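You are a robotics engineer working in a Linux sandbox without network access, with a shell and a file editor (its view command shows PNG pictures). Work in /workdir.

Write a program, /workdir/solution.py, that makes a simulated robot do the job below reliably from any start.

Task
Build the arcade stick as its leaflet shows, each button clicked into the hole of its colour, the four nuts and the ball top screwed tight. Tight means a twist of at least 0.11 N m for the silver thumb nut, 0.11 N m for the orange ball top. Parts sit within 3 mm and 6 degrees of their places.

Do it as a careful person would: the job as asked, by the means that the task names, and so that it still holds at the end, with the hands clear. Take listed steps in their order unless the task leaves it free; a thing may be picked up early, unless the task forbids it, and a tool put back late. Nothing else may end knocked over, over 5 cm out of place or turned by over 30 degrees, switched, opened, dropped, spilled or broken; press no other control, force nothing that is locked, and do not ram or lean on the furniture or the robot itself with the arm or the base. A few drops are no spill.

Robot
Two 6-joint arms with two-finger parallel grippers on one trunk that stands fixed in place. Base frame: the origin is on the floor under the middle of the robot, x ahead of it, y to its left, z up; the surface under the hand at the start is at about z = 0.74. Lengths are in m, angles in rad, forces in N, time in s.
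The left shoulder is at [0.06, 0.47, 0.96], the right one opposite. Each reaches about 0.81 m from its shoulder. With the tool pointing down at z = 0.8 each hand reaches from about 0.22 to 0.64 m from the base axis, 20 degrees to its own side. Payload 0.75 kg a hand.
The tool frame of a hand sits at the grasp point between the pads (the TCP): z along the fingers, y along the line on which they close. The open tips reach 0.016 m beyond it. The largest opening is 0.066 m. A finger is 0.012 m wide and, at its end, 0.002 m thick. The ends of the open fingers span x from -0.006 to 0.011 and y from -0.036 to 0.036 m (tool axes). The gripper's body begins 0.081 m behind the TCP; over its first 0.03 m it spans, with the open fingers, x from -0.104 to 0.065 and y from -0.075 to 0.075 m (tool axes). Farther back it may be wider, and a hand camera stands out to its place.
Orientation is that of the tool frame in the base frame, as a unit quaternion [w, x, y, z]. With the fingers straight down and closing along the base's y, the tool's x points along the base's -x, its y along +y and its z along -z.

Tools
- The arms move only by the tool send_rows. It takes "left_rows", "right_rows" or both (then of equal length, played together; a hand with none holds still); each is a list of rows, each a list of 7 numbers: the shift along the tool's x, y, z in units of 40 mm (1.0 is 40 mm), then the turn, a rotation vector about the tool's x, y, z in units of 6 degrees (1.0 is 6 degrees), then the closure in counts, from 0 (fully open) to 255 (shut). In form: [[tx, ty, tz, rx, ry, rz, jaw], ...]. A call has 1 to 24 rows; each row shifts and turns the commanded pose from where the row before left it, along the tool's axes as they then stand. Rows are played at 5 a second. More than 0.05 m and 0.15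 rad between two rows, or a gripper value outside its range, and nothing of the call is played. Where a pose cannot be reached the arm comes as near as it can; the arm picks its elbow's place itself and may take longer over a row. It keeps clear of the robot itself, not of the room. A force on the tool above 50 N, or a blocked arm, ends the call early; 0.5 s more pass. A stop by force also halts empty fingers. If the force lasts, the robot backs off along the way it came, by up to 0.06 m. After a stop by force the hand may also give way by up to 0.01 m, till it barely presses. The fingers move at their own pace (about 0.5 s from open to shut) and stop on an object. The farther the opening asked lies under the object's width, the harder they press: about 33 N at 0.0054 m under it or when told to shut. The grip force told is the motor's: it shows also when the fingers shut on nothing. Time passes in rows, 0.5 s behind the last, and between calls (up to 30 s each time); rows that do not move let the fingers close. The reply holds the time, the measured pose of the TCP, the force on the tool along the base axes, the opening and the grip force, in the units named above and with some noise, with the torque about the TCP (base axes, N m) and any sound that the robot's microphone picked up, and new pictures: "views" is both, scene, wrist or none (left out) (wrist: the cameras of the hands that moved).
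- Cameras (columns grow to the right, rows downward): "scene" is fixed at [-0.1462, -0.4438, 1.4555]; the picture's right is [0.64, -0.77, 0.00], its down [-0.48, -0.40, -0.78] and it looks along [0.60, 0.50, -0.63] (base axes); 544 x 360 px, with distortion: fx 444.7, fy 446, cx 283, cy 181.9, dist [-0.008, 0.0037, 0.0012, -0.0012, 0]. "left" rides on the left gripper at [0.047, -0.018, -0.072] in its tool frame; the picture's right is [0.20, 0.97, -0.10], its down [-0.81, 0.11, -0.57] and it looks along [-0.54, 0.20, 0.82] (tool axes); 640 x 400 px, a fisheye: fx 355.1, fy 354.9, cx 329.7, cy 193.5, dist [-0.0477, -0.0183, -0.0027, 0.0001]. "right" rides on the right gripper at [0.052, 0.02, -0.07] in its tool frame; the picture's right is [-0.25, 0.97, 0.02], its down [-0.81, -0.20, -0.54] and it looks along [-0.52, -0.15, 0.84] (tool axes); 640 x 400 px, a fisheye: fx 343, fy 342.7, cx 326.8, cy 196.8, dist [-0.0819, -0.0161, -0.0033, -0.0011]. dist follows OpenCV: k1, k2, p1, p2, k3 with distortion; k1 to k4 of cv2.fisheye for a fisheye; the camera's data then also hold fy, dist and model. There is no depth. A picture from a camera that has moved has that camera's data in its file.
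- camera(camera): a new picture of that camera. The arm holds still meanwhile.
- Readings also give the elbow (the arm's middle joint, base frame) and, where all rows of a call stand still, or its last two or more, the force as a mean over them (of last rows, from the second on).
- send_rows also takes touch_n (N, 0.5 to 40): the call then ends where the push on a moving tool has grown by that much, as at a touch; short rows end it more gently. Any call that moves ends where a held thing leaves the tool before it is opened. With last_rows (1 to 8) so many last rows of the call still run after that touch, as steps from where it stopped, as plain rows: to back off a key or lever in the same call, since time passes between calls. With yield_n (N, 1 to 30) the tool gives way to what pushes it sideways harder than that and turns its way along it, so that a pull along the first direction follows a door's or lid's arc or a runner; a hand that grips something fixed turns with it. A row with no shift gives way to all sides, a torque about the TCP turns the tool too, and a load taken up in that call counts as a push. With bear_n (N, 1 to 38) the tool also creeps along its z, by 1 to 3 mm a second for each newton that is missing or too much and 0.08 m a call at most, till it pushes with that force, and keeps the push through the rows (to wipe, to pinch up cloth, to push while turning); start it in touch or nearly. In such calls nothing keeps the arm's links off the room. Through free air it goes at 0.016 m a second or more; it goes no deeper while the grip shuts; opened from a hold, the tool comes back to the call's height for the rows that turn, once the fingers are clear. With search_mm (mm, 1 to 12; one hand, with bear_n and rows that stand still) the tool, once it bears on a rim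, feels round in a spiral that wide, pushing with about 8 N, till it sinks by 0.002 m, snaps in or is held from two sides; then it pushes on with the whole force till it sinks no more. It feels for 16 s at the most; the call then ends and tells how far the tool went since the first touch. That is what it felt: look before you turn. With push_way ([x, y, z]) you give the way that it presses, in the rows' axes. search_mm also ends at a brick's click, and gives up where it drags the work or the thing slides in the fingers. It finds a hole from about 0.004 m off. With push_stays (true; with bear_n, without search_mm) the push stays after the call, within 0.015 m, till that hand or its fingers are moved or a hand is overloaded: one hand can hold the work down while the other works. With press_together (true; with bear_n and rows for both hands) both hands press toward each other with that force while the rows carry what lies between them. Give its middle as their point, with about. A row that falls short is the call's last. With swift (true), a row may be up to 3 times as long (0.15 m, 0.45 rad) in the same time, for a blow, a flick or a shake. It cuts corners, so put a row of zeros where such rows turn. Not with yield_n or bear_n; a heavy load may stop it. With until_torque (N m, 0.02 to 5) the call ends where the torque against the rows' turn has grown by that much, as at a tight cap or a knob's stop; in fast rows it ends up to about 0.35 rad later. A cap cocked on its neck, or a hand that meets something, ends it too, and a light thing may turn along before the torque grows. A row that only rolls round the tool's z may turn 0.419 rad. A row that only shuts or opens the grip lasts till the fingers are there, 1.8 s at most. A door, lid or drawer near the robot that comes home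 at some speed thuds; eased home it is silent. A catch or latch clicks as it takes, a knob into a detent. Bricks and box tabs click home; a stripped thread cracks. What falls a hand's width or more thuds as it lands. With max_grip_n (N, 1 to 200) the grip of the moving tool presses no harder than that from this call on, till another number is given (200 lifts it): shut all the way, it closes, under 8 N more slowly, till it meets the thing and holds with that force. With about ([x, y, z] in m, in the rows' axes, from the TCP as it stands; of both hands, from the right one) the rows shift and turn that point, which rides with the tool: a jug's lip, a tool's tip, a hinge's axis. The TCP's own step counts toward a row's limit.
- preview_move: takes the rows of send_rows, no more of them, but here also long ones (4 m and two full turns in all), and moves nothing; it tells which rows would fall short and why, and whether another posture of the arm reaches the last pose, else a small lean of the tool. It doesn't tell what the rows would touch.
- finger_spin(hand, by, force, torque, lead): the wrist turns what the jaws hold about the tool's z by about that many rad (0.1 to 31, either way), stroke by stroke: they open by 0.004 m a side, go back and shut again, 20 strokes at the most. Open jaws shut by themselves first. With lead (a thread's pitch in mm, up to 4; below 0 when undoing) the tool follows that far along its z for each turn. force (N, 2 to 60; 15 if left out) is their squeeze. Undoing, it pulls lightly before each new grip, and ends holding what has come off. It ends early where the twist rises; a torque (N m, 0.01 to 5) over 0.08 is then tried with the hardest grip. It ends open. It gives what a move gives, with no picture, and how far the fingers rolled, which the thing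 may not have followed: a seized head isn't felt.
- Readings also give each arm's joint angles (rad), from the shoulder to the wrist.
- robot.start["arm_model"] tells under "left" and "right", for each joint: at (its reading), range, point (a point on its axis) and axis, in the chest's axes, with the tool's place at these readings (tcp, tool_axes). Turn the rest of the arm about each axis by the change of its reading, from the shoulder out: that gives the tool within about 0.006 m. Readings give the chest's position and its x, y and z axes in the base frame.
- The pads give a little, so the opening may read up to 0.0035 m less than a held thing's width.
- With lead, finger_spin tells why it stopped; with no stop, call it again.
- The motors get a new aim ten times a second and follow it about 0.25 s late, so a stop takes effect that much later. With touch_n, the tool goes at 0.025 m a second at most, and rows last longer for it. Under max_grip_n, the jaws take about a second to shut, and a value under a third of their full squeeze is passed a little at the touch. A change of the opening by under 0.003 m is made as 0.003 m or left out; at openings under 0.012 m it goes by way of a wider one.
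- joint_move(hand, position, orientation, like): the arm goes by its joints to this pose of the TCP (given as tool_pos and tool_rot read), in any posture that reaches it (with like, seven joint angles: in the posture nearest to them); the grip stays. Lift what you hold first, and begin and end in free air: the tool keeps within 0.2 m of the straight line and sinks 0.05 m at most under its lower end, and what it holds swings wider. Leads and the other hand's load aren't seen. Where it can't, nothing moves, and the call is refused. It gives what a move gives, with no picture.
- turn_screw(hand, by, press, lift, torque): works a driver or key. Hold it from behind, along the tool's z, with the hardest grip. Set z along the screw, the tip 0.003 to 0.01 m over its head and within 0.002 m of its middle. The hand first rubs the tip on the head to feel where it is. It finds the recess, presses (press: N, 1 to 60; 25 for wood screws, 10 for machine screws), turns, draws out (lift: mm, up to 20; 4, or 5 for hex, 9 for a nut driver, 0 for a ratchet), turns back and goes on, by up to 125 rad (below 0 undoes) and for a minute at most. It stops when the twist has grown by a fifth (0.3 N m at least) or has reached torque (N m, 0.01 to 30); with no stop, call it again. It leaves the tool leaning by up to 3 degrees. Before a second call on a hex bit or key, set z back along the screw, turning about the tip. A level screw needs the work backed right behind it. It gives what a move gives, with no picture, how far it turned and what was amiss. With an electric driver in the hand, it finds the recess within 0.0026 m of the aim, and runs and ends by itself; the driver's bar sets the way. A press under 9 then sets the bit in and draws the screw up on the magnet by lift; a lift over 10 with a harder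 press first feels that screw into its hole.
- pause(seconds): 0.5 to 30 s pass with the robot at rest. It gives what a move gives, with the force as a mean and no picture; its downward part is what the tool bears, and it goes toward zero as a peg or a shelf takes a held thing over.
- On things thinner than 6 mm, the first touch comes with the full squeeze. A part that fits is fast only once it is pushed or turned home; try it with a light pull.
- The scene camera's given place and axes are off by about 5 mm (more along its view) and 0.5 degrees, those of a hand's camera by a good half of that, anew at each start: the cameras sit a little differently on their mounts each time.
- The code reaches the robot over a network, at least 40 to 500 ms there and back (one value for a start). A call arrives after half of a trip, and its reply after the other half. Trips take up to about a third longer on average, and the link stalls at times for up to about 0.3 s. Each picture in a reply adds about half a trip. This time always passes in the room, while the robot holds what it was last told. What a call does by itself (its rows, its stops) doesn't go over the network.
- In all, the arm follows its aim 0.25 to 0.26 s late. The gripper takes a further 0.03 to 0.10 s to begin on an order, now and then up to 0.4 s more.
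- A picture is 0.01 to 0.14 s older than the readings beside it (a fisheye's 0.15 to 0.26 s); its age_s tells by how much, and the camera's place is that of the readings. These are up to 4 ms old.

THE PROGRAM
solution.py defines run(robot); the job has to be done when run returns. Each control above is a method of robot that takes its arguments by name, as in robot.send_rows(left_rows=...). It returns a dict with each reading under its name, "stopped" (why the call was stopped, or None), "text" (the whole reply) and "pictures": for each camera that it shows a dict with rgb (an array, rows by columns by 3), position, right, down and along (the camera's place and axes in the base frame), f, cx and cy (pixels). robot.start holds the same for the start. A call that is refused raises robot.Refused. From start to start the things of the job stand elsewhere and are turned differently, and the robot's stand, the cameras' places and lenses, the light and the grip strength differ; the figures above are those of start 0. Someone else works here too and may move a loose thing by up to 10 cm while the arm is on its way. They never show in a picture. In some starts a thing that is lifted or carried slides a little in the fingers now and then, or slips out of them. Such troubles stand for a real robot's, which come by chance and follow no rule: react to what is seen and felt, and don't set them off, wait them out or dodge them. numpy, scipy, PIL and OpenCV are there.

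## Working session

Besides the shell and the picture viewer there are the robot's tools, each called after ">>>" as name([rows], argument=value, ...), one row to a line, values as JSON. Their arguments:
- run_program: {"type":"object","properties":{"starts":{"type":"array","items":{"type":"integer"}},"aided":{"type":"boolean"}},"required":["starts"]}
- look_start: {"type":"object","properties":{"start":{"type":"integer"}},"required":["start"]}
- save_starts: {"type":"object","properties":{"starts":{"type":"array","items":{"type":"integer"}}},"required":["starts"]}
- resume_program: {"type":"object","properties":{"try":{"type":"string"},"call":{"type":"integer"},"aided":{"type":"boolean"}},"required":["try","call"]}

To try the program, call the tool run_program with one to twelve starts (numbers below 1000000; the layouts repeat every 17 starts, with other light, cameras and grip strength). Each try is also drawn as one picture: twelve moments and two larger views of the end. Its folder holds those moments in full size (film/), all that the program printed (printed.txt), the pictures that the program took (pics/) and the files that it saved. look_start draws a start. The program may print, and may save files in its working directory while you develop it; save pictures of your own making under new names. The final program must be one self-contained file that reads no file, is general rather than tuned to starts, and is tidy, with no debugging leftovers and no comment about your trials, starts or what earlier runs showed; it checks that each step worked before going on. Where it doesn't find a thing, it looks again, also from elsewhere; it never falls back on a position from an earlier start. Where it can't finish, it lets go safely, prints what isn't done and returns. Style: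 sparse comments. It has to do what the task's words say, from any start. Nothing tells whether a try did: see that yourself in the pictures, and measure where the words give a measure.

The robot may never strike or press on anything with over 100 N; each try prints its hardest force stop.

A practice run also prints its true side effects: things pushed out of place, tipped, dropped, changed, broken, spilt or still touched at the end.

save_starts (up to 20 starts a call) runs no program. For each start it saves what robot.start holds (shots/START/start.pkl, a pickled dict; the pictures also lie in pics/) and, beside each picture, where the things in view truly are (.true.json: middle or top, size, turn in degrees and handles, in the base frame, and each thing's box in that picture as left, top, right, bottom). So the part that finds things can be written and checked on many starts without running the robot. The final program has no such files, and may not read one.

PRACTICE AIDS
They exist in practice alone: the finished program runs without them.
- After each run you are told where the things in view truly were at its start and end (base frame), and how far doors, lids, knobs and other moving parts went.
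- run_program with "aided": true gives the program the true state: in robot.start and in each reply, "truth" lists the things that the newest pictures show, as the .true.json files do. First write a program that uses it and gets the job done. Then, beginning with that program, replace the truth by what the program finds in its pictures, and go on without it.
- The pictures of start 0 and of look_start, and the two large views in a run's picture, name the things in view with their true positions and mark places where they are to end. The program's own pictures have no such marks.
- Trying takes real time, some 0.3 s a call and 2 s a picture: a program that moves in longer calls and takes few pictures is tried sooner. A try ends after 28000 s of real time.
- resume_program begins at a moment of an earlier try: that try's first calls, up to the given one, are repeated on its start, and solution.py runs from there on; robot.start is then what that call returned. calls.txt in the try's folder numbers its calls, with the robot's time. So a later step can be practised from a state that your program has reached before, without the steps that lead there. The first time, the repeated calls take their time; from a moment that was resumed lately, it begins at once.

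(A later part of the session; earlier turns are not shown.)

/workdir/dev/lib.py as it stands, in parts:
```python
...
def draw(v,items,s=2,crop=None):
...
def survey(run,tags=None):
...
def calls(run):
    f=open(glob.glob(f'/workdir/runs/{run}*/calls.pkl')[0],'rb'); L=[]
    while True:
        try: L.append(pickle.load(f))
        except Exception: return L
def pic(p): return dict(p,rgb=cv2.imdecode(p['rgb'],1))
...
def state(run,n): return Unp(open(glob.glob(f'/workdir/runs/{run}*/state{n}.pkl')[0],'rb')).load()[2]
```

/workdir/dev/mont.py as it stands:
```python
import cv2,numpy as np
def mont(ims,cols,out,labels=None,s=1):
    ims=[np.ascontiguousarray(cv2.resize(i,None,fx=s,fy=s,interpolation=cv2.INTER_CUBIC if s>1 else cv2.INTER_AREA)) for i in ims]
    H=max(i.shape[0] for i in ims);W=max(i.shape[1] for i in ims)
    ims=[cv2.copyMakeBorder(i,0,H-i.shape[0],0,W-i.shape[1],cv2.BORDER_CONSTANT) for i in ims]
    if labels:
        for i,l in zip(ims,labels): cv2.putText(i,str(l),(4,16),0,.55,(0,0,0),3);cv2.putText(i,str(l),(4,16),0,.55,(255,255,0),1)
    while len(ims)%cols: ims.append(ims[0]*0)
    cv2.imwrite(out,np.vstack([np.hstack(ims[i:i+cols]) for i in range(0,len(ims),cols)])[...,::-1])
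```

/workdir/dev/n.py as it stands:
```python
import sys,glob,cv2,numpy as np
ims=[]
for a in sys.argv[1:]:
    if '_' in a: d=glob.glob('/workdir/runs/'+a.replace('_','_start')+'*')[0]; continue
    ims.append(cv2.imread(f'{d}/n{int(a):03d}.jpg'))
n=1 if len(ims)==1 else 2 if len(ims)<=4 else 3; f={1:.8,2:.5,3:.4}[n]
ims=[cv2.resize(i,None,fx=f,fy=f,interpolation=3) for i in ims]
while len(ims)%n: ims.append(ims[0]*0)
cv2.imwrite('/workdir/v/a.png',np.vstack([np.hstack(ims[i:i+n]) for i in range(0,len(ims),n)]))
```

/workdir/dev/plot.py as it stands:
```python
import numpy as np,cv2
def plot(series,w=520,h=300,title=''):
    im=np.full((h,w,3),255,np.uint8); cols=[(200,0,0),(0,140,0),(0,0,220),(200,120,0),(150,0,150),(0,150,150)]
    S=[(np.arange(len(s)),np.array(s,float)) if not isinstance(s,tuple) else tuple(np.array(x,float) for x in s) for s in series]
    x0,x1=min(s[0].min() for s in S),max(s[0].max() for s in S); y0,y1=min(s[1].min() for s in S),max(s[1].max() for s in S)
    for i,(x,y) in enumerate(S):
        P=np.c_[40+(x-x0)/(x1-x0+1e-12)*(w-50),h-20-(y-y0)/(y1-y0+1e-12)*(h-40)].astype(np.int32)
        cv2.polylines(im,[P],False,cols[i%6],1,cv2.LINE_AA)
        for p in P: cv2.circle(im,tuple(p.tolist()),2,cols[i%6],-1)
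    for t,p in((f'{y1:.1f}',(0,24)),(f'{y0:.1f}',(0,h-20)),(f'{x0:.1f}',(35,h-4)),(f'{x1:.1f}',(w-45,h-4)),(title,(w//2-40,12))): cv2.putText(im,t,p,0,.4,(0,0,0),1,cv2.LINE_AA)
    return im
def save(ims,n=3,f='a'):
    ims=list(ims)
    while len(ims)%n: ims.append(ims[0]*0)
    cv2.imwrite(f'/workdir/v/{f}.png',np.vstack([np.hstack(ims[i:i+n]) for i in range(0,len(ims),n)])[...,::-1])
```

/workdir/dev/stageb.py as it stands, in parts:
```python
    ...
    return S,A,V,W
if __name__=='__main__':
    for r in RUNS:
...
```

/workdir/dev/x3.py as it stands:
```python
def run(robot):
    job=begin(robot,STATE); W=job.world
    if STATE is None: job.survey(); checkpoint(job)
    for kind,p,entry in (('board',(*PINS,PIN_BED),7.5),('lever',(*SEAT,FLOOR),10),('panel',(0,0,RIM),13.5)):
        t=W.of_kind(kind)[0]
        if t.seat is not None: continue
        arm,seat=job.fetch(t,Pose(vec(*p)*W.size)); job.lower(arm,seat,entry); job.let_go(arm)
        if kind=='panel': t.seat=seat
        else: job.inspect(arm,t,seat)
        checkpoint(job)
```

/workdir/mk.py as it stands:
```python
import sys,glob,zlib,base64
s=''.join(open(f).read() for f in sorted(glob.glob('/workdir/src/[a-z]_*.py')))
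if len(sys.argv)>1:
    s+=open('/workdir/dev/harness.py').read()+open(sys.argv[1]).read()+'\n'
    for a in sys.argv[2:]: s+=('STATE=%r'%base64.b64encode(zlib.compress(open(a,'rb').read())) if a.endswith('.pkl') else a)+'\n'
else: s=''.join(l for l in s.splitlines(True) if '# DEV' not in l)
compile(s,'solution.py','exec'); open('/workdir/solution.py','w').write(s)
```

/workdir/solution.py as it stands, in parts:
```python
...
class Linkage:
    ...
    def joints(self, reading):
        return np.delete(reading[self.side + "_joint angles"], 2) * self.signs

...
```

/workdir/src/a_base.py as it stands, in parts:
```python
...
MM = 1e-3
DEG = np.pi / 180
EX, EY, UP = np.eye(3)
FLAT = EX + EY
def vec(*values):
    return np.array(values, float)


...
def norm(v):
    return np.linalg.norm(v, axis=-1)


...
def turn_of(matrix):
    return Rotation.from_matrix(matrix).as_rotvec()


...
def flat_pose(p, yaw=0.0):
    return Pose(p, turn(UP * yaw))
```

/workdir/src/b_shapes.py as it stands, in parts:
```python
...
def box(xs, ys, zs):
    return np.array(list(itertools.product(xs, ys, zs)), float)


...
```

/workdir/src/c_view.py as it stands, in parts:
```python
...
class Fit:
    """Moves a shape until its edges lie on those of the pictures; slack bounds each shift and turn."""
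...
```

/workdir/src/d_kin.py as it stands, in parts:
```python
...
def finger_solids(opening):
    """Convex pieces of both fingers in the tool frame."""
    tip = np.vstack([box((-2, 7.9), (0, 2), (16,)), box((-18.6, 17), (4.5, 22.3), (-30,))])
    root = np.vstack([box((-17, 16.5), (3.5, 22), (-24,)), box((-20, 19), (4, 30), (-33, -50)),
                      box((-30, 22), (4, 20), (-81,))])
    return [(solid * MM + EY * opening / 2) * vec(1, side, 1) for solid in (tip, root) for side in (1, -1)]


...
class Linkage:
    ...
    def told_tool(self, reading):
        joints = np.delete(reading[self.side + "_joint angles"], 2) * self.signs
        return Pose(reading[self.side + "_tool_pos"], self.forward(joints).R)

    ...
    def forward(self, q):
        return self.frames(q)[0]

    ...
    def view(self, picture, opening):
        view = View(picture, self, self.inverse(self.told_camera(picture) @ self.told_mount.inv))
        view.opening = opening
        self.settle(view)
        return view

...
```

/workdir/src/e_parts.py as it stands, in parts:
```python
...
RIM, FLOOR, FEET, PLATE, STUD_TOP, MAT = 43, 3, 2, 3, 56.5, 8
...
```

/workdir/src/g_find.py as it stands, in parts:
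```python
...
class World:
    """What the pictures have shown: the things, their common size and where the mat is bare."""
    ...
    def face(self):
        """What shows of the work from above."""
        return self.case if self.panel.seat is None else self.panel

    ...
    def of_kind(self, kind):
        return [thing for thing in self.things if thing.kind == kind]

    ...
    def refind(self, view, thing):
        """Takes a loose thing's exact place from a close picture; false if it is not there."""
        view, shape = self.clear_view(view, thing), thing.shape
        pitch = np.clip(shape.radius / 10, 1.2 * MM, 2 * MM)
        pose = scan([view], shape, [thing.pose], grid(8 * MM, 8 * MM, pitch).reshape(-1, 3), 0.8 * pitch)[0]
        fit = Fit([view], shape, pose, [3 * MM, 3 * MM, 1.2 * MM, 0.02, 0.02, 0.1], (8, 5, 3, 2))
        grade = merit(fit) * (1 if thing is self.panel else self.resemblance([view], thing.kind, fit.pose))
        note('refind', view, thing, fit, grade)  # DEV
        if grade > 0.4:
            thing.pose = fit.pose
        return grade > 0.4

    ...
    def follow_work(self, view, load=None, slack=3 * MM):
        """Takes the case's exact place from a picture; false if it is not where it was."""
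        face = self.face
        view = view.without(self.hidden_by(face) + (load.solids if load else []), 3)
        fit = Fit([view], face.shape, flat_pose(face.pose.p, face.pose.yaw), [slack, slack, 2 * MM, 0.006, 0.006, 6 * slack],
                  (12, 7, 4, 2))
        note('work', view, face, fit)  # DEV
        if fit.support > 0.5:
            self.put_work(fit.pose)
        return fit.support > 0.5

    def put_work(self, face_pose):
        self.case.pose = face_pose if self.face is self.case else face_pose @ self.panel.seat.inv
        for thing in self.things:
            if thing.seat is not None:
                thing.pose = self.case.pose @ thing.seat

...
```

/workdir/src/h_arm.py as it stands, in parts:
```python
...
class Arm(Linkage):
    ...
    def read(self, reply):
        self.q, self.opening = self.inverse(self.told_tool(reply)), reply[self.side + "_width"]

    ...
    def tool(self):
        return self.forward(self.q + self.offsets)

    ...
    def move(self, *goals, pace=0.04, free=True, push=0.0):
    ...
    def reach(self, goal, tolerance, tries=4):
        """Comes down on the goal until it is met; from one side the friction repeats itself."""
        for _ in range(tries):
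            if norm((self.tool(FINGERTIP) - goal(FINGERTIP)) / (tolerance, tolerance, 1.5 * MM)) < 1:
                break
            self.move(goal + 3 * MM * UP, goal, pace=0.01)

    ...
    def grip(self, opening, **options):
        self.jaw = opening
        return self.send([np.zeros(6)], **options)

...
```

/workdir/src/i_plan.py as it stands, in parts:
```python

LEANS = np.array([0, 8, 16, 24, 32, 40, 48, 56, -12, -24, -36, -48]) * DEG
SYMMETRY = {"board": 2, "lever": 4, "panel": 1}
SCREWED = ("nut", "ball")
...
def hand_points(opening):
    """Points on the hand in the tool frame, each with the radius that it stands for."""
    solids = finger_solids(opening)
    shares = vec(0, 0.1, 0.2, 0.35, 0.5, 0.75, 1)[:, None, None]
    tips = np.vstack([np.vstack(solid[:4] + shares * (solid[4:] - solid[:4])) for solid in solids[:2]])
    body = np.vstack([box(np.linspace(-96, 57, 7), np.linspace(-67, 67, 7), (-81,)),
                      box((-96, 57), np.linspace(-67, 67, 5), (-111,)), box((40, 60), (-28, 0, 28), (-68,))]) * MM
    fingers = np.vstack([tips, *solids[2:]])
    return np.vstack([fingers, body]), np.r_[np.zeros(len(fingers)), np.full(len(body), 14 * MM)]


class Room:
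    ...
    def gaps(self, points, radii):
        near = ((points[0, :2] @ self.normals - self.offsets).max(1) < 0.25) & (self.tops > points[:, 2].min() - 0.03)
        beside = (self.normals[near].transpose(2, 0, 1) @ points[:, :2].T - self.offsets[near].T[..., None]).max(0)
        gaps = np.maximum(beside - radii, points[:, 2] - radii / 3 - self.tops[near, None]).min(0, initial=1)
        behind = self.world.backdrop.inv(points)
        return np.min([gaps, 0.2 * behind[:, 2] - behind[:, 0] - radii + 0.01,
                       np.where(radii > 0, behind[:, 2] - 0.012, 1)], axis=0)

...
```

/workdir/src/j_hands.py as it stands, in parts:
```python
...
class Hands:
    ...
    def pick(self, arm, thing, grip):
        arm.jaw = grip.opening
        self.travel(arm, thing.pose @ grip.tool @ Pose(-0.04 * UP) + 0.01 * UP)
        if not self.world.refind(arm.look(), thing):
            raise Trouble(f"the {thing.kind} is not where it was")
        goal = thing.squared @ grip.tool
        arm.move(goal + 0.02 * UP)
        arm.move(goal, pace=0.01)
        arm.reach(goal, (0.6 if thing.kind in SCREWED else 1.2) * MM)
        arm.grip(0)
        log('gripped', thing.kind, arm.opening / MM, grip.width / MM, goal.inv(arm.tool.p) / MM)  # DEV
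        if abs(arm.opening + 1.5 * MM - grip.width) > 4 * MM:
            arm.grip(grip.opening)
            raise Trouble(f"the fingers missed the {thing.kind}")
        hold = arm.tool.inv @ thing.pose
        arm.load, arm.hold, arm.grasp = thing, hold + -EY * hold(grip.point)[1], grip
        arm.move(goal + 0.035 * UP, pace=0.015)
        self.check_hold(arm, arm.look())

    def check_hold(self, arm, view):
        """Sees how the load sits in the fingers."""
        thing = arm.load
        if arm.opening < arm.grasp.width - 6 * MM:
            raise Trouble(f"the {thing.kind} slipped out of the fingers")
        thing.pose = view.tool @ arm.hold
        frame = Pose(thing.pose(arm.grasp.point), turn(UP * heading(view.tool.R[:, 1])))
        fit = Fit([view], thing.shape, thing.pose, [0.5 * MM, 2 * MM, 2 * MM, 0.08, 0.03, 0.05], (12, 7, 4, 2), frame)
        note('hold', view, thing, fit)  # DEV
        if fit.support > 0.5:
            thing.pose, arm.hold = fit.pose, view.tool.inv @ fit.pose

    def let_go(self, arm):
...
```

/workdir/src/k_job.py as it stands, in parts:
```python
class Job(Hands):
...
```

View /workdir/v/a.png

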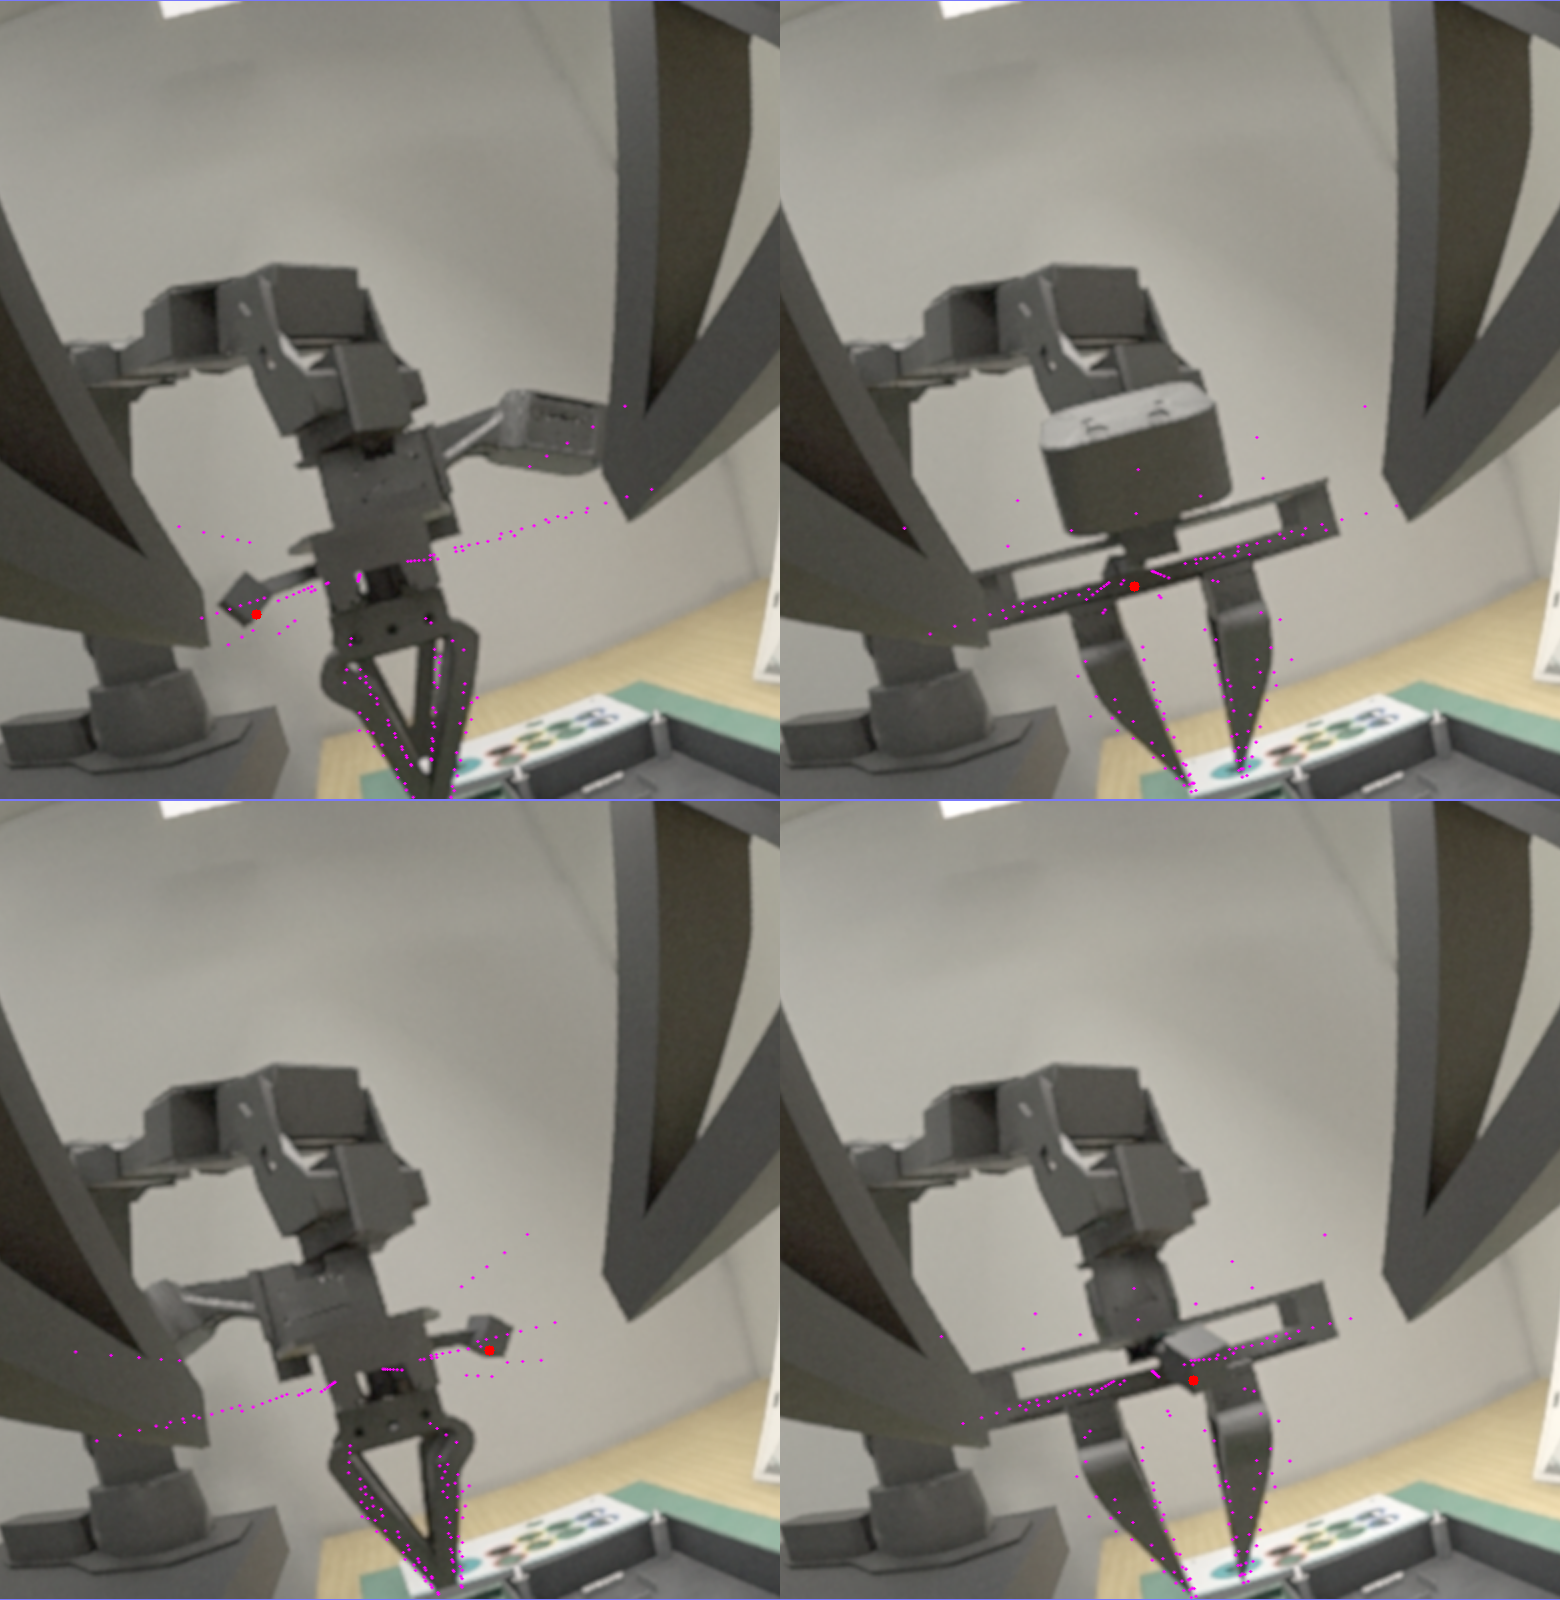

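```bash
cd /workdir && python3 - <<'E'
s=open('src/i_plan.py').read()
a=s.index('    body = np.vstack([box(np.linspace(-96'); b=s.index('    fingers = np.vstack([tips')
s=s[:a]+'''    rail, camera = box((-13, 13), np.linspace(-64, 64, 7), (-86,)), box((34, 52), (-16, 0, 16), (-81,))
    wrist = box((-24, 22), (-18, 18), (-115, -140, -165, -190, -210))
    body = np.vstack([rail, camera, wrist, box((-50, -72, -94), (-11, 11), (-114,))]) * MM
'''+s[b:]
s=s.replace('np.full(len(body), 14 * MM)','np.full(len(body), 18 * MM)').replace('points[:, 2] - radii / 3 -','points[:, 2] - radii -').replace('behind[:, 2] - 0.012, 1)','behind[:, 2] - radii, 1)')
s=s.replace('40, 48, 56, -12, -24, -36, -48]','40, 48, 56, 64, -12, -24, -36, -48, -60]')
open('src/i_plan.py','w').write(s)
s=open('src/d_kin.py').read()
s=s.replace('''box((-20, 19), (4, 30), (-33, -50)),
                      box((-30, 22), (4, 20), (-81,))])''','''box((-20, 19), (4, 27), (-33,)),
                      box((-26, 26), (4, 29), (-45, -52)), box((-26, 22), (4, 20), (-75,))])''')
open('src/d_kin.py','w').write(s)
s=open('src/g_find.py').read()
s=s.replace('''        fit = Fit([view], face.shape, flat_pose(face.pose.p, face.pose.yaw), [slack, slack, 2 * MM, 0.006, 0.006, 6 * slack],
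                  (12, 7, 4, 2))
''','''        height = self.level + (FEET + RIM * (face is self.panel)) * self.size
        pose = flat_pose(face.pose.p * FLAT + height * UP, face.pose.yaw)
        fit = Fit([view], face.shape, pose, [slack, slack, 0.3 * MM, 0.0015, 0.0015, 6 * slack], (12, 7, 4, 2))
''').replace('''        if fit.support > 0.5:
            self.put_work(fit.pose)
        return fit.support > 0.5''','''        if fit.support > 0.4:
            self.put_work(fit.pose)
        return fit.support > 0.4''')
s=s.replace('[3 * MM, 3 * MM, 1.2 * MM, 0.02, 0.02, 0.1], (8, 5, 3, 2)','[3 * MM, 3 * MM, 0.5 * MM, 0.005, 0.005, 0.1], (8, 5, 3, 2)')
open('src/g_find.py','w').write(s)
s=open('src/j_hands.py').read()
s=s.replace('''        arm.move(goal + 0.02 * UP)
        arm.move(goal, pace=0.01)
        arm.reach(goal, (0.6 if thing.kind in SCREWED else 1.2) * MM)''','''        arm.move(goal + 0.025 * UP, goal + 7 * MM * UP, pace=0.015)
        arm.reach(goal, (0.6 if thing.kind in SCREWED else 1.8) * MM)''')
s=s.replace('if abs(arm.opening + 1.5 * MM - grip.width) > 4 * MM:','if abs(arm.opening - grip.width) > 6 * MM:')
open('src/j_hands.py','w').write(s)
E
cd dev; export OMP_NUM_THREADS=1; (python3 plan0.py 102 103 104 105 106 107 108 109 >/tmp/o1 2>&1 & python3 plan0.py 110 111 112 113 114 115 117 118 >/tmp/o2 2>&1; wait); cat /tmp/o1 /tmp/o2 | sed 's/([0-5])//g; s/ nut:[lr0-9]* / /g' | cut -c1-250; cd ..; python3 mk.py dev/x3.py
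```

```text
Traceback (most recent call last):
  File "/workdir/dev/plan0.py", line 9, in <module>
    l=plan_leg(W,arms,t,goal)
  File "/workdir/dev/../src/i_plan.py", line 147, in plan_leg
    for place in world.bare_spots(thing, takers)[:6]:
                 ~~~~~~~~~~~~~~~~^^^^^^^^^^^^^^^
  File "/workdir/dev/../src/g_find.py", line 191, in bare_spots
    return [spot + UP * self.level for spot in spots]
                        ^^^^^^^^^^
AttributeError: 'World' object has no attribute 'level'
Traceback (most recent call last):
  File "/workdir/dev/plan0.py", line 9, in <module>
    l=plan_leg(W,arms,t,goal)
  File "/workdir/dev/../src/i_plan.py", line 147, in plan_leg
    for place in world.bare_spots(thing, takers)[:6]:
                 ~~~~~~~~~~~~~~~~^^^^^^^^^^^^^^^
  File "/workdir/dev/../src/g_find.py", line 191, in bare_spots
    return [spot + UP * self.level for spot in spots]
                        ^^^^^^^^^^
AttributeError: 'World' object has no attribute 'level'
```

>>> run_program(starts=[104,114], aided=true)

```text
start 104: the program crashed; ended at 173 s after 112 calls; force stops 0; side effects: as encoder is still touched; picture: runs/016_start104/film.png
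truly, at the start (base frame, m): encoder board middle [0.546, -0.125, 0.752], turned -89.0 degrees; lever unit middle [0.617, -0.15, 0.779], turned -62.0 degrees; control panel middle [0.429, 0.424, 0.754], turned 2.0 degrees; shaft sleeve middle [0.469, 0.032, 0.754], turned -132.0 degrees; dust washer middle [0.316, 0.148, 0.748], turned -118.0 degrees; silver thumb nut middle [0.268, 0.354, 0.746], turned 44.0 degrees; silver thumb nut middle [0.323, 0.197, 0.746], turned -133.0 degrees; silver thumb nut middle [0.358, 0.236, 0.746], turned -114.0 degrees; silver thumb nut middle [0.35, 0.178, 0.746], turned 84.0 degrees; red arcade button middle [0.52, -0.204, 0.745], turned -169.0 degrees; red arcade button middle [0.4, 0.009, 0.753], turned -163.0 degrees; yellow arcade button middle [0.339, 0.068, 0.753], turned -70.0 degrees; yellow arcade button middle [0.368, -0.055, 0.753], turned -29.0 degrees; green arcade button middle [0.312, 0.022, 0.753], turned -5.0 degrees; green arcade button middle [0.456, -0.143, 0.753], turned 80.0 degrees; blue arcade button middle [0.41, -0.275, 0.745], turned 142.0 degrees
truly, at the end (base frame, m): encoder board middle [0.466, 0.138, 0.765], turned -86.0 degrees; lever unit middle [0.617, -0.15, 0.779], turned -62.0 degrees; control panel middle [0.429, 0.424, 0.754], turned 2.0 degrees; shaft sleeve middle [0.469, 0.032, 0.754], turned -132.0 degrees; dust washer middle [0.316, 0.148, 0.748], turned -118.0 degrees; silver thumb nut middle [0.323, 0.197, 0.746], turned -133.0 degrees; silver thumb nut middle [0.358, 0.236, 0.746], turned -114.0 degrees; silver thumb nut middle [0.35, 0.178, 0.746], turned 84.0 degrees; red arcade button middle [0.52, -0.204, 0.745], turned -169.0 degrees; red arcade button middle [0.4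, 0.009, 0.753], turned -163.0 degrees; yellow arcade button middle [0.339, 0.068, 0.753], turned -70.0 degrees; yellow arcade button middle [0.368, -0.055, 0.753], turned -29.0 degrees; green arcade button middle [0.312, 0.022, 0.753], turned -5.0 degrees; green arcade button middle [0.456, -0.143, 0.753], turned 80.0 degrees; blue arcade button middle [0.41, -0.275, 0.745], turned 142.0 degrees; blue arcade button middle [0.437, -0.033, 0.753], turned -101.0 degrees
Traceback (most recent call last):
  File "solution.py", line 1462, in run
    arm,seat=job.fetch(t,Pose(vec(*p)*W.size)); job.lower(arm,seat,entry); job.let_go(arm)
                                                ~~~~~~~~~^^^^^^^^^^^^^^^^
  File "solution.py", line 1389, in lower
    raise Trouble(f"the {arm.load.kind} did not go in")
<run_path>.Trouble: the board did not go in

start 114: the program crashed; ended at 182 s after 100 calls; force stops 0; side effects: as encoder is still touched; picture: runs/016_start114/film.png
truly, at the start (base frame, m): encoder board middle [0.546, -0.156, 0.751], turned 141.0 degrees; lever unit middle [0.618, 0.128, 0.778], turned 22.0 degrees; control panel middle [0.475, 0.399, 0.753], turned -1.0 degrees; shaft sleeve middle [0.326, 0.293, 0.753], turned -112.0 degrees; dust washer middle [0.342, 0.127, 0.747], turned 68.0 degrees; silver thumb nut middle [0.305, 0.205, 0.745], turned 75.0 degrees; silver thumb nut middle [0.306, 0.287, 0.745], turned 176.0 degrees; silver thumb nut middle [0.389, 0.292, 0.745], turned 10.0 degrees; silver thumb nut middle [0.372, 0.191, 0.745], turned 100.0 degrees; red arcade button middle [0.35, 0.018, 0.752], turned 96.0 degrees; red arcade button middle [0.287, -0.045, 0.752], turned -160.0 degrees; yellow arcade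 button middle [0.381, -0.058, 0.752], turned -25.0 degrees; yellow arcade button middle [0.409, -0.007, 0.752], turned 107.0 degrees; green arcade button middle [0.454, -0.084, 0.752], turned -5.0 degrees; green arcade button middle [0.296, 0.043, 0.752], turned 129.0 degrees; blue arcade button middle [0.364, -0.194, 0.752], turned -173.0 degrees
truly, at the end (base frame, m): encoder board middle [0.486, 0.106, 0.762], turned -93.0 degrees; lever unit middle [0.618, 0.128, 0.778], turned 22.0 degrees; control panel middle [0.475, 0.399, 0.753], turned -1.0 degrees; shaft sleeve middle [0.326, 0.293, 0.753], turned -112.0 degrees; dust washer middle [0.342, 0.127, 0.747], turned 68.0 degrees; silver thumb nut middle [0.305, 0.205, 0.745], turned 75.0 degrees; silver thumb nut middle [0.306, 0.287, 0.745], turned 176.0 degrees; silver thumb nut middle [0.389, 0.292, 0.745], turned 10.0 degrees; silver thumb nut middle [0.372, 0.191, 0.745], turned 100.0 degrees; red arcade button middle [0.35, 0.018, 0.752], turned 96.0 degrees; red arcade button middle [0.287, -0.045, 0.752], turned -160.0 degrees; yellow arcade button middle [0.381, -0.058, 0.752], turned -25.0 degrees; yellow arcade button middle [0.409, -0.007, 0.752], turned 107.0 degrees; green arcade button middle [0.454, -0.084, 0.752], turned -5.0 degrees; green arcade button middle [0.296, 0.043, 0.752], turned 129.0 degrees; blue arcade button middle [0.364, -0.194, 0.752], turned -173.0 degrees
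Traceback (most recent call last):
  File "solution.py", line 1462, in run
    arm,seat=job.fetch(t,Pose(vec(*p)*W.size)); job.lower(arm,seat,entry); job.let_go(arm)
                                                ~~~~~~~~~^^^^^^^^^^^^^^^^
  File "solution.py", line 1389, in lower
    raise Trouble(f"the {arm.load.kind} did not go in")
<run_path>.Trouble: the board did not go in
```

```bash
cd /workdir && cat runs/016_start104/log.txt runs/016_start114/log.txt
```

```text
45@68 survey 20 0.955 [array([ 0.02, -0.  , -0.16,  0.06, -0.05,  5.3 ]), array([ 0.58,  0.29, -0.44, -1.48, -0.18,  0.98])]
45@68 CHECKPOINT 69
45@68 LEG board right 8 False [ 547.23 -125.21  747.38] [ 331.   -115.    739.15]
47@88    #1 refind board 0.83/0.91 [-0.32  0.37 -0.  ] [0.1 0.1 0.1] 0.826
53@96 gripped board 27.4 28.659 [-0.31  1.82  1.08]
55@98    #2 hold board 0.79/0.72 [-0.48 -0.7   0.33] [ 0.1  0.5 -0.1]
60@108 LEG board left 16 True [ 331.9  -113.73  739.15] [464.   140.02 748.71]
63@117    #3 refind board 0.84/0.97 [0.31 1.04 0.68] [ 0.  -0.2 -0.3] 0.843
68@124 gripped board 40.9 42.034 [1.05 0.16 0.74]
70@125    #4 hold board 0.53/0.61 [-0.87  1.88  1.75] [-0.5  1.2 -1.8]
72@129    #5 hold board 0.63/0.62 [ 0.85  0.02 -0.75] [-0.2 -0.5  0.3]
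72@129    #6 work case 0.68/0.64 [-0.2   0.47  0.51] [-0.1 -0.   0. ]
75@132    #7 hold board 0.68/0.61 [-0.16  0.19  0.16] [-0.8  0.1 -1.4]
75@132    #8 work case 0.54/0.37 [0.26 0.46 0.01] [-0.  -0.  -0.3]
79@137  hover [ 0.37 -0.65 11.43]
80@138  down [ 3.26 -3.15 10.54]
82@139    #9 hold board 0.69/0.61 [-0.48  0.06  0.47] [-0.9  0.2 -0.9]
82@139    #10 work case 0.60/0.40 [-0.15 -0.21 -0.12] [0.1 0.  0.1]
86@145  hover [ 1.6  -0.99 11.84]
87@146  down [ 3.6  -3.1  10.55]
89@147    #11 hold board 0.70/0.61 [-0.28 -0.2   0.58] [-1.3  0.  -0.3]
89@147    #12 work case 0.61/0.41 [ 0.1  -0.13  0.07] [-0. -0. -0.]
89@147  hover [-0.19  0.59 11.78]
90@149  down [ 4.41 -4.11 11.51]
92@150    #13 hold board 0.71/0.61 [ 0.06  0.05 -0.03] [-0.2 -0.1 -0.1]
92@150    #14 work case 0.56/0.42 [ 0.07  0.08 -0.03] [-0. -0.  0.]
96@155  hover [ 0.39 -0.79 12.58]
97@156  down [ 3.38 -3.69 11.29]
99@157    #15 hold board 0.70/0.61 [-0.29 -0.13  0.41] [-0.6  0.1 -0.2]
99@157    #16 work case 0.61/0.42 [ 0.1  -0.03  0.19] [0. 0. 0.]
103@162  hover [ 0.5  -0.63 12.43]
104@164  down [ 1.9  -1.53 11.13]
106@165    #17 hold board 0.71/0.61 [ 0.2  -0.16  0.74] [-0.4 -3.2 -0.4]
106@165    #18 work case 0.61/0.43 [ 0.05 -0.17 -0.22] [0. 0. 0.]
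110@170  hover [ 1.09 -0.94 12.34]
111@172  down [ 1.48 -1.24 11.94]
45@78 survey 20 0.964 [array([-1.81,  0.61, -0.1 ,  4.83,  0.16,  0.33]), array([ 1.44,  0.23,  0.55, -4.12, -0.4 ,  1.12])]
45@78 CHECKPOINT 72
45@78 LEG board right 0 False [ 543.44 -156.54  742.25] [ 325.   -103.    733.73]
47@97    #1 refind board 0.84/1.00 [-0.41  0.03 -0.57] [0.3 0.1 0.3] 0.844
50@102 gripped board 27.9 28.926 [ 0.12  0.95 -0.7 ]
52@104    #2 hold board 0.85/0.82 [0.33 0.84 0.22] [ 0.2 -0.3 -0.7]
58@117 LEG board left 16 True [ 326.4  -102.53  733.73] [483.32 107.64 743.37]
62@131    #3 refind board 0.87/0.95 [0.91 1.05 2.25] [-0.2 -0.1 -0.1] 0.874
68@140 gripped board 27.9 28.926 [-1.67  0.32 -1.3 ]
70@142    #4 hold board 0.81/0.72 [-0.05  0.23  0.59] [ 0.1 -0.2  0.1]
72@147    #5 hold board 0.93/0.72 [-0.   -0.16 -0.13] [ 0.2  0.5 -0. ]
72@147    #6 work case 0.58/0.13 [-0.27 -1.75 -0.95] [0.  0.  0.1]
76@152    #7 hold board 0.93/0.72 [ 0.01 -0.02  0.  ] [-0.1  0.1 -0. ]
76@152    #8 work case 0.73/0.12 [-0.01 -0.63  0.24] [ 0.  -0.   0.8]
78@155  hover [ 0.2  -0.34 10.98]
79@157  down [ 2.71 -1.87 10.63]
81@158    #9 hold board 0.93/0.73 [0.01 0.01 0.01] [ 0.2 -0.2  0. ]
81@158    #10 work case 0.63/0.13 [0.06 0.25 0.08] [-0. -0. -0.]
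83@162  hover [ 0.05 -0.03 10.83]
84@163  down [ 3.32 -2.15 10.6 ]
86@164    #11 hold board 0.93/0.73 [-0.01  0.    0.06] [0.2 0.  0. ]
86@164    #12 work case 0.71/0.12 [ 0.14 -0.35  0.13] [-0.   0.  -0.2]
86@164  hover [-0.22  0.3  10.94]
87@167  down [ 2.89 -1.8  10.61]
89@168    #13 hold board 0.93/0.73 [ 0.01  0.02 -0.01] [ 0.2  0.  -0. ]
89@168    #14 work case 0.70/0.12 [-0.19  0.3  -0.03] [0. 0. 0.]
91@171  hover [-0.15  0.02 10.7 ]
92@173  down [ 3.97 -3.18 10.65]
94@174    #15 hold board 0.92/0.73 [-0.    0.07  0.09] [ 0.6 -0.1  0. ]
94@174    #16 work case 0.60/0.13 [-0.07 -0.4  -0.13] [-0.  -0.   0.1]
95@176  hover [ 0.04 -0.34 10.89]
96@178  down [ 2.81 -2.38 10.78]
98@179    #17 hold board 0.92/0.73 [-0.01  0.01  0.04] [ 0.3  0.  -0. ]
98@179    #18 work case 0.64/0.12 [0.3  0.14 0.07] [0.  0.  0.1]
98@179  hover [ 0.18 -0.6  10.83]
99@181  down [ 2.68 -3.28 10.87]
```

```bash
cd /workdir && python3 dev/n.py 016_104 6 10 016_114 6 10; ls runs/016_start114 runs/016_start114/film | head -60 | tr '\n' ' '
```

```text
runs/016_start114: calls.pkl calls.txt film film.png log.txt n001.jpg n002.jpg n003.jpg n004.jpg n005.jpg n006.jpg n007.jpg n008.jpg n009.jpg n010.jpg n011.jpg n012.jpg n013.jpg n014.jpg n015.jpg n016.jpg n017.jpg n018.jpg pics printed.txt solution.py state45.pkl  runs/016_start114/film: 00_0s.png 01_11s.png 02_25s.png 03_42s.png 04_55s.png 05_69s.png 06_97s.png 07_110s.png 08_125s.png 09_149s.png 10_167s.png 11_182s.png 
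```

View /workdir/v/a.png

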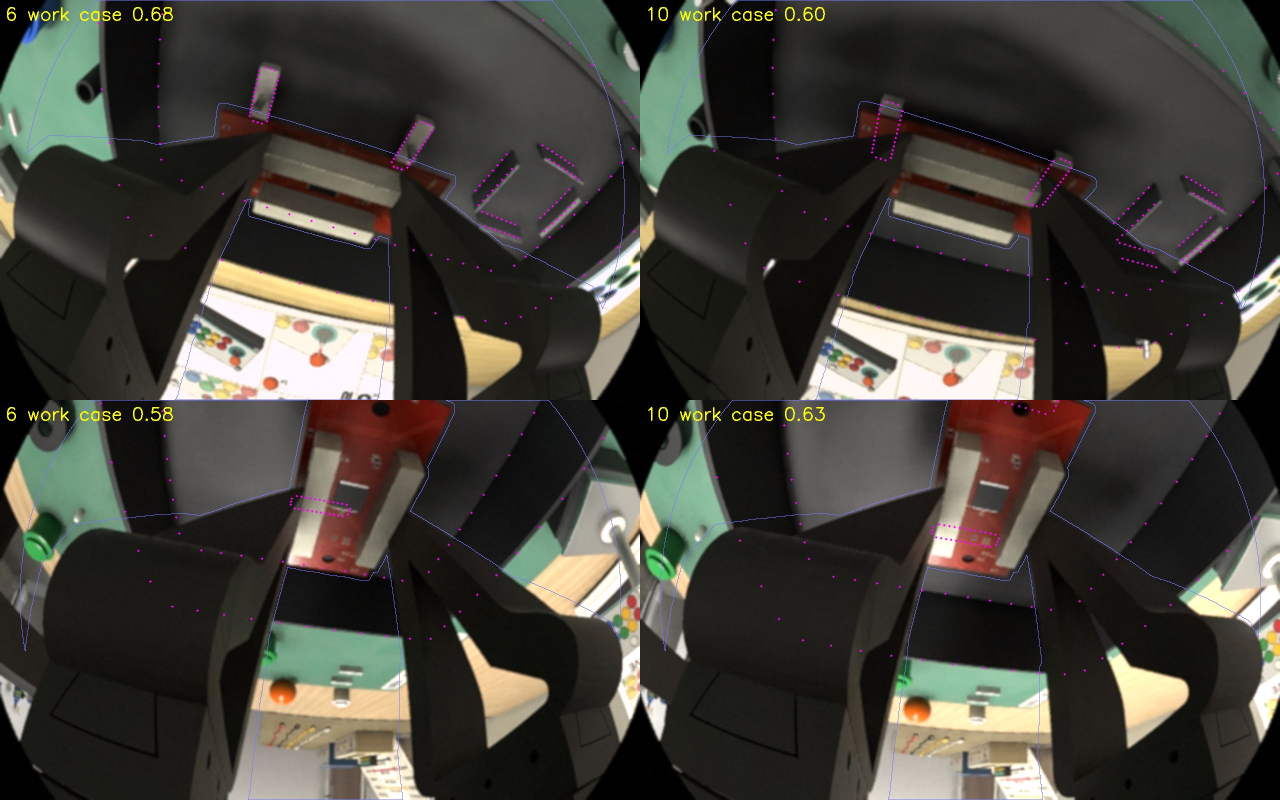

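```bash
cd /workdir/dev && cat > c.py <<'E'
from lib import *
C=calls(sys.argv[1].replace('_','_start')); side=sys.argv[2]; off=int(sys.argv[5]) if len(sys.argv)>5 else 0
for i in range(int(sys.argv[3]),int(sys.argv[4])+1):
    n,kw,r=C[i-off]
    if side+'_tool_pos' in r: print(i,n[:6],len(kw.get(side+'_rows',[])),vec(*r[side+'_tool_pos'])/MM,np.delete(r[side+'_joint angles'],2)*1e3,r[side+'_force'],r[side+'_width'])
E
python3 c.py 016_114 left 71 87; python3 c.py 016_104 left 73 81;python3 c.py 013_104 left 74 78
cat > t.py <<'E'
from lib import *
from plot import save
job=state('013_start104',81); W=job.world; a=job.arms[0]; C=calls('013_start104'); ims=[]
for i in(81,99):
    v=a.view(pic(C[i][2]['pictures']['left']),.066)
    for u in (3,69):
        P=np.array([(u,0,z) for z in(8,10,12,14,16,18,20,22)])*W.size
        ims.append(draw(v,[(P,W.case.pose)],7,(W.case.pose(P[3]),28)))
save(ims,4)
E
python3 t.py
```

```text
71 send_r 18 [493.9 110.1 807.4] [  588.   796.  1232.   368.   958. -1161.] [2.1, -0.5, 2.0] 0.0279
73 send_r 4 [488.9 104.  785.6] [  604.   836.  1234.   374.   923. -1157.] [-1.1, 1.7, 2.7] 0.0279
74 send_r 3 [489.9 103.7 785.7] [  604.   836.  1234.   374.   918. -1154.] [1.9, -2.2, 3.6] 0.0279
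75 send_r 3 [489.4 105.1 785.6] [  600.   836.  1236.   377.   923. -1157.] [-0.9, -0.4, 1.6] 0.0279
77 send_r 3 [490.5 105.  785.6] [  600.   834.  1236.   374.   918. -1143.] [5.4, -2.5, 5.6] 0.0279
78 send_r 3 [490.9 105.4 785.6] [  600.   834.  1237.   370.   915. -1134.] [6.3, -4.5, 4.9] 0.0279
79 send_r 4 [493.5 104.  785.3] [  600.   840.  1227.   372.   911. -1141.] [-7.3, 4.0, 14.0] 0.0279
80 send_r 2 [491.6 105.8 785.9] [  602.   836.  1230.   360.   920. -1127.] [10.1, -7.1, -3.5] 0.0279
82 send_r 3 [490.8 104.5 785.5] [  600.   836.  1234.   377.   916. -1148.] [3.2, -2.9, 4.3] 0.0279
83 send_r 3 [490.9 106.  785.6] [  599.   833.  1241.   377.   913. -1148.] [5.4, -5.2, 5.8] 0.0279
84 send_r 4 [494.2 104.  785.4] [  599.   841.  1227.   375.   911. -1150.] [-10.5, 6.2, 14.0] 0.0279
85 send_r 2 [490.8 106.  785.8] [  599.   836.  1234.   375.   922. -1148.] [10.3, -7.0, -3.6] 0.0279
87 send_r 4 [493.9 104.1 785.5] [  599.   838.  1234.   379.   904. -1152.] [-0.1, -0.3, 12.7] 0.0279
73 send_r 4 [448.4 138.1 779. ] [ 791.  696. 1522. -307.  784. 1129.] [-5.6, 7.2, 3.0] 0.0409
74 send_r 3 [451.2 138.1 778.6] [ 785.  696. 1520. -305.  775. 1133.] [-5.6, 4.5, 3.2] 0.0409
76 send_r 3 [451.8 140.6 778.9] [ 787.  702. 1511. -323.  798. 1162.] [-5.4, 7.3, 3.0] 0.0409
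77 send_r 3 [452.  138.8 779.1] [ 791.  703. 1510. -323.  794. 1161.] [-5.7, 5.2, 4.5] 0.0409
78 send_r 3 [451.6 138.3 779.2] [ 792.  705. 1503. -321.  806. 1159.] [-6.6, 6.0, 4.9] 0.0409
79 send_r 3 [452.  138.8 779.2] [ 791.  705. 1503. -325.  805. 1166.] [-0.8, 0.3, 4.7] 0.0409
80 send_r 4 [454.9 136.3 778.3] [ 791.  709. 1503. -333.  782. 1175.] [-1.0, 0.5, 13.2] 0.0409
81 send_r 2 [451.4 139.3 778.9] [ 789.  705. 1503. -314.  806. 1152.] [5.8, -5.5, -3.1] 0.0409
74 send_r 2 [450.5 142.2 776.5] [ 764.  679. 1564. -255.  716. 1047.] [-6.5, 4.8, 4.6] 0.0409
75 send_r 2 [450.5 142.2 776.4] [ 763.  677. 1566. -255.  712. 1045.] [7.8, -6.0, -1.7] 0.0409
76 send_r 2 [451.  141.9 777.8] [ 763.  677. 1562. -257.  717. 1044.] [0.8, -2.0, -3.8] 0.0409
77 send_r 3 [451.4 142.  768.9] [ 763.  696. 1562. -264.  700. 1061.] [0.6, -2.9, 11.6] 0.0409
78 send_r 1 [451.  141.5 767.8] [ 764.  696. 1566. -265.  691. 1061.] [0.0, -3.2, 6.9] 0.0489
```

View /workdir/v/a.png

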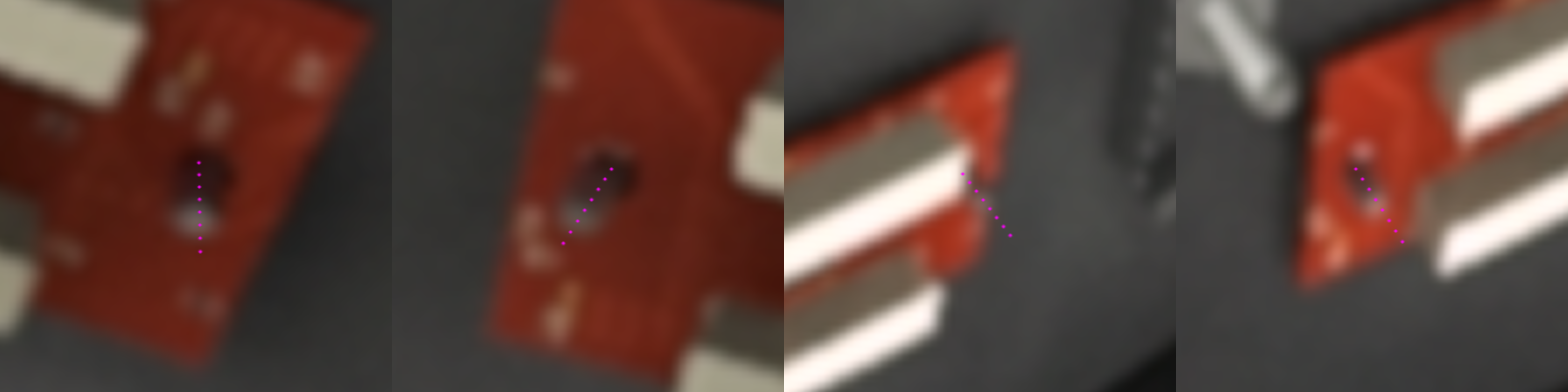

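```bash
cd /workdir/dev && cat > sv.py <<'E'
from lib import *
KIND=dict(encoder='board',lever='lever',control='panel',shaft='sleeve',dust='washer',silver='nut',red='red',yellow='yellow',green='green',blue='blue',small='white',orange='ball')
class Replay:
    def __init__(s,run):
        s.C=calls(run); s.start=dict(s.C[0][2]); s.i=0
    def __getattr__(s,name):
        if name.startswith('__'): raise AttributeError
        def f(**kw):
            s.i+=1; r=dict(s.C[s.i][2]); r['pictures']={k:pic(p) for k,p in r['pictures'].items()}; return r
        return f
def replay(run):
    time.sleep=lambda t:0; R=Replay(run); job=Job(R); V=[]; old=World.note_ground
    World.note_ground=lambda s,v:(V.append(v),old(s,v)); job.survey(); World.note_ground=old
    return R.start,job,V
def errs(S,W):
    e=[]
    for t in S['truth']:
        c=min(W.of_kind(KIND[t['name'].split()[0]]),key=lambda h:norm(h.middle-t['centre'])); e.append((c.middle-t['centre'])/MM)
    return np.array(e)
if __name__=='__main__':
  for run in sys.argv[1:]:
    S,job,V=replay(run.replace('_','_start')); W=job.world
    for v in V:
        P=v.arm.forward(v.joints+v.arm.offsets); print(v.arm.side[0],v.joints.round(1),((v.tool.p-P.p)/MM).round(1),turn_of(v.tool.R@P.R.T)/DEG)
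    e=errs(S,W); print(e.mean(0)); print((e-e.mean(0)).T.round(1)); print(((np.array([t.pose.p[2] for t in W.things])-W.level)/W.size).round(1))
E
python3 sv.py 016_114 | grep -v rej; python3 -c "
from lib import *
print(calls('016_start114')[0][2]['truth'][0])"
```

```text
survey 20 0.9642158734185131 [array([-1.81,  0.61, -0.1 ,  4.83,  0.16,  0.33]), array([ 1.44,  0.23,  0.55, -4.12, -0.4 ,  1.12])]
r [ 0.5 -0.2  2.   0.1  1.4  0.5] [-0.3  0.2  0. ] [0.01 0.03 0.08]
r [0.4 0.2 1.6 0.  1.4 0.3] [-0.2  0.1 -0.2] [-0.01  0.05  0.03]
r [ 0.6  0.6  1.  -0.1  1.4  0.6] [ 0.  -0.1  0. ] [-0.01  0.   -0.01]
r [ 0.9  0.7  0.8 -0.   1.6  0.7] [0.2 0.1 0.3] [ 0.07 -0.05 -0.03]
r [1.  0.5 1.2 0.2 1.6 1. ] [0.  0.3 0.2] [ 0.07 -0.03  0.  ]
r [0.8 0.5 1.3 0.  1.4 2. ] [ 0.1 -0.1  0. ] [-0.   -0.   -0.02]
r [ 0.8  0.   2.3 -0.4  0.5  0.7] [-0.2 -0.5 -0.5] [-0.11  0.06  0.  ]
r [ 0.6 -0.   2.   0.1  1.2 -0.9] [-0.3  0.  -0.2] [-0.01  0.06  0.01]
r [ 0.7  0.7  0.9 -0.1  1.1 -0.6] [ 0.8 -0.3  0.2] [ 0.   -0.11 -0.03]
r [ 0.3  0.5  1.2  0.   1.4 -1.2] [-0.   0.   0.2] [ 0.03 -0.01 -0.04]
l [-0.3 -0.3  2.1 -0.   1.5 -0.3] [-0.3 -0.2 -0.1] [-0.01  0.06 -0.05]
l [-0.2  0.1  1.7  0.   1.3 -0.2] [-0.2 -0.1 -0.1] [ 0.01  0.04 -0.03]
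l [-0.5  0.5  1.1  0.1  1.3 -0.3] [0.3 0.4 0.4] [-0.   -0.06  0.04]
l [-0.8  0.6  1.   0.   1.5 -0.6] [ 0.1 -0.2  0.2] [-0.06 -0.04  0.  ]
l [-1.   0.2  1.5 -0.1  1.5 -0.9] [-0.  -0.2 -0.1] [-0.03  0.   -0.01]
l [-0.6  0.4  1.3 -0.   1.4 -1.8] [ 0.1 -0.   0.1] [-0.01 -0.02 -0.01]
l [-0.6 -0.2  2.5  0.3  0.4 -0.5] [-0.4  0.4 -0.5] [ 0.1   0.07 -0.04]
l [-0.4 -0.1  2.  -0.1  1.2  1.1] [-0.1 -0.2 -0.1] [-0.04  0.04  0.04]
l [-0.5  0.5  1.4  0.1  1.   0.8] [0.5 0.4 0.3] [ 0.03 -0.08  0.  ]
l [0.  0.3 1.5 0.  1.3 1.6] [-0.  -0.1  0.2] [-0.03 -0.01  0.05]
[-2.49  0.14 -3.03]
[[-0.1  0.7  1.   0.4 -0.2 -0.1 -0.6  0.7  0.2 -0.6 -0.1 -0.6  0.  -0.  -0.9  0.1]
 [-0.7  0.1  1.3  0.9 -0.4  0.4  1.   0.5  0.1 -0.  -0.3 -0.8 -0.8 -1.2  0.2 -0.4]
 [-0.2 -1.1 -1.3  0.5 -0.4 -0.1 -0.1 -0.7 -0.5  0.4  0.7  0.4  0.3  0.2  0.6  1.1]]
[ 2.  14.   8.8  0.2  0.2  2.2  2.5  2.1  2.2  2.4  2.1  3.3  2.9  9.2 -6.   1.4  0.8  1.   1.5  1.5]
{'name': 'encoder board', 'centre': [0.546, -0.156, 0.751], 'size': [0.077, 0.035, 0.011], 'yaw': 141.0, 'tilt': 0, 'foot_top_z': [0.746, 0.757]}
```

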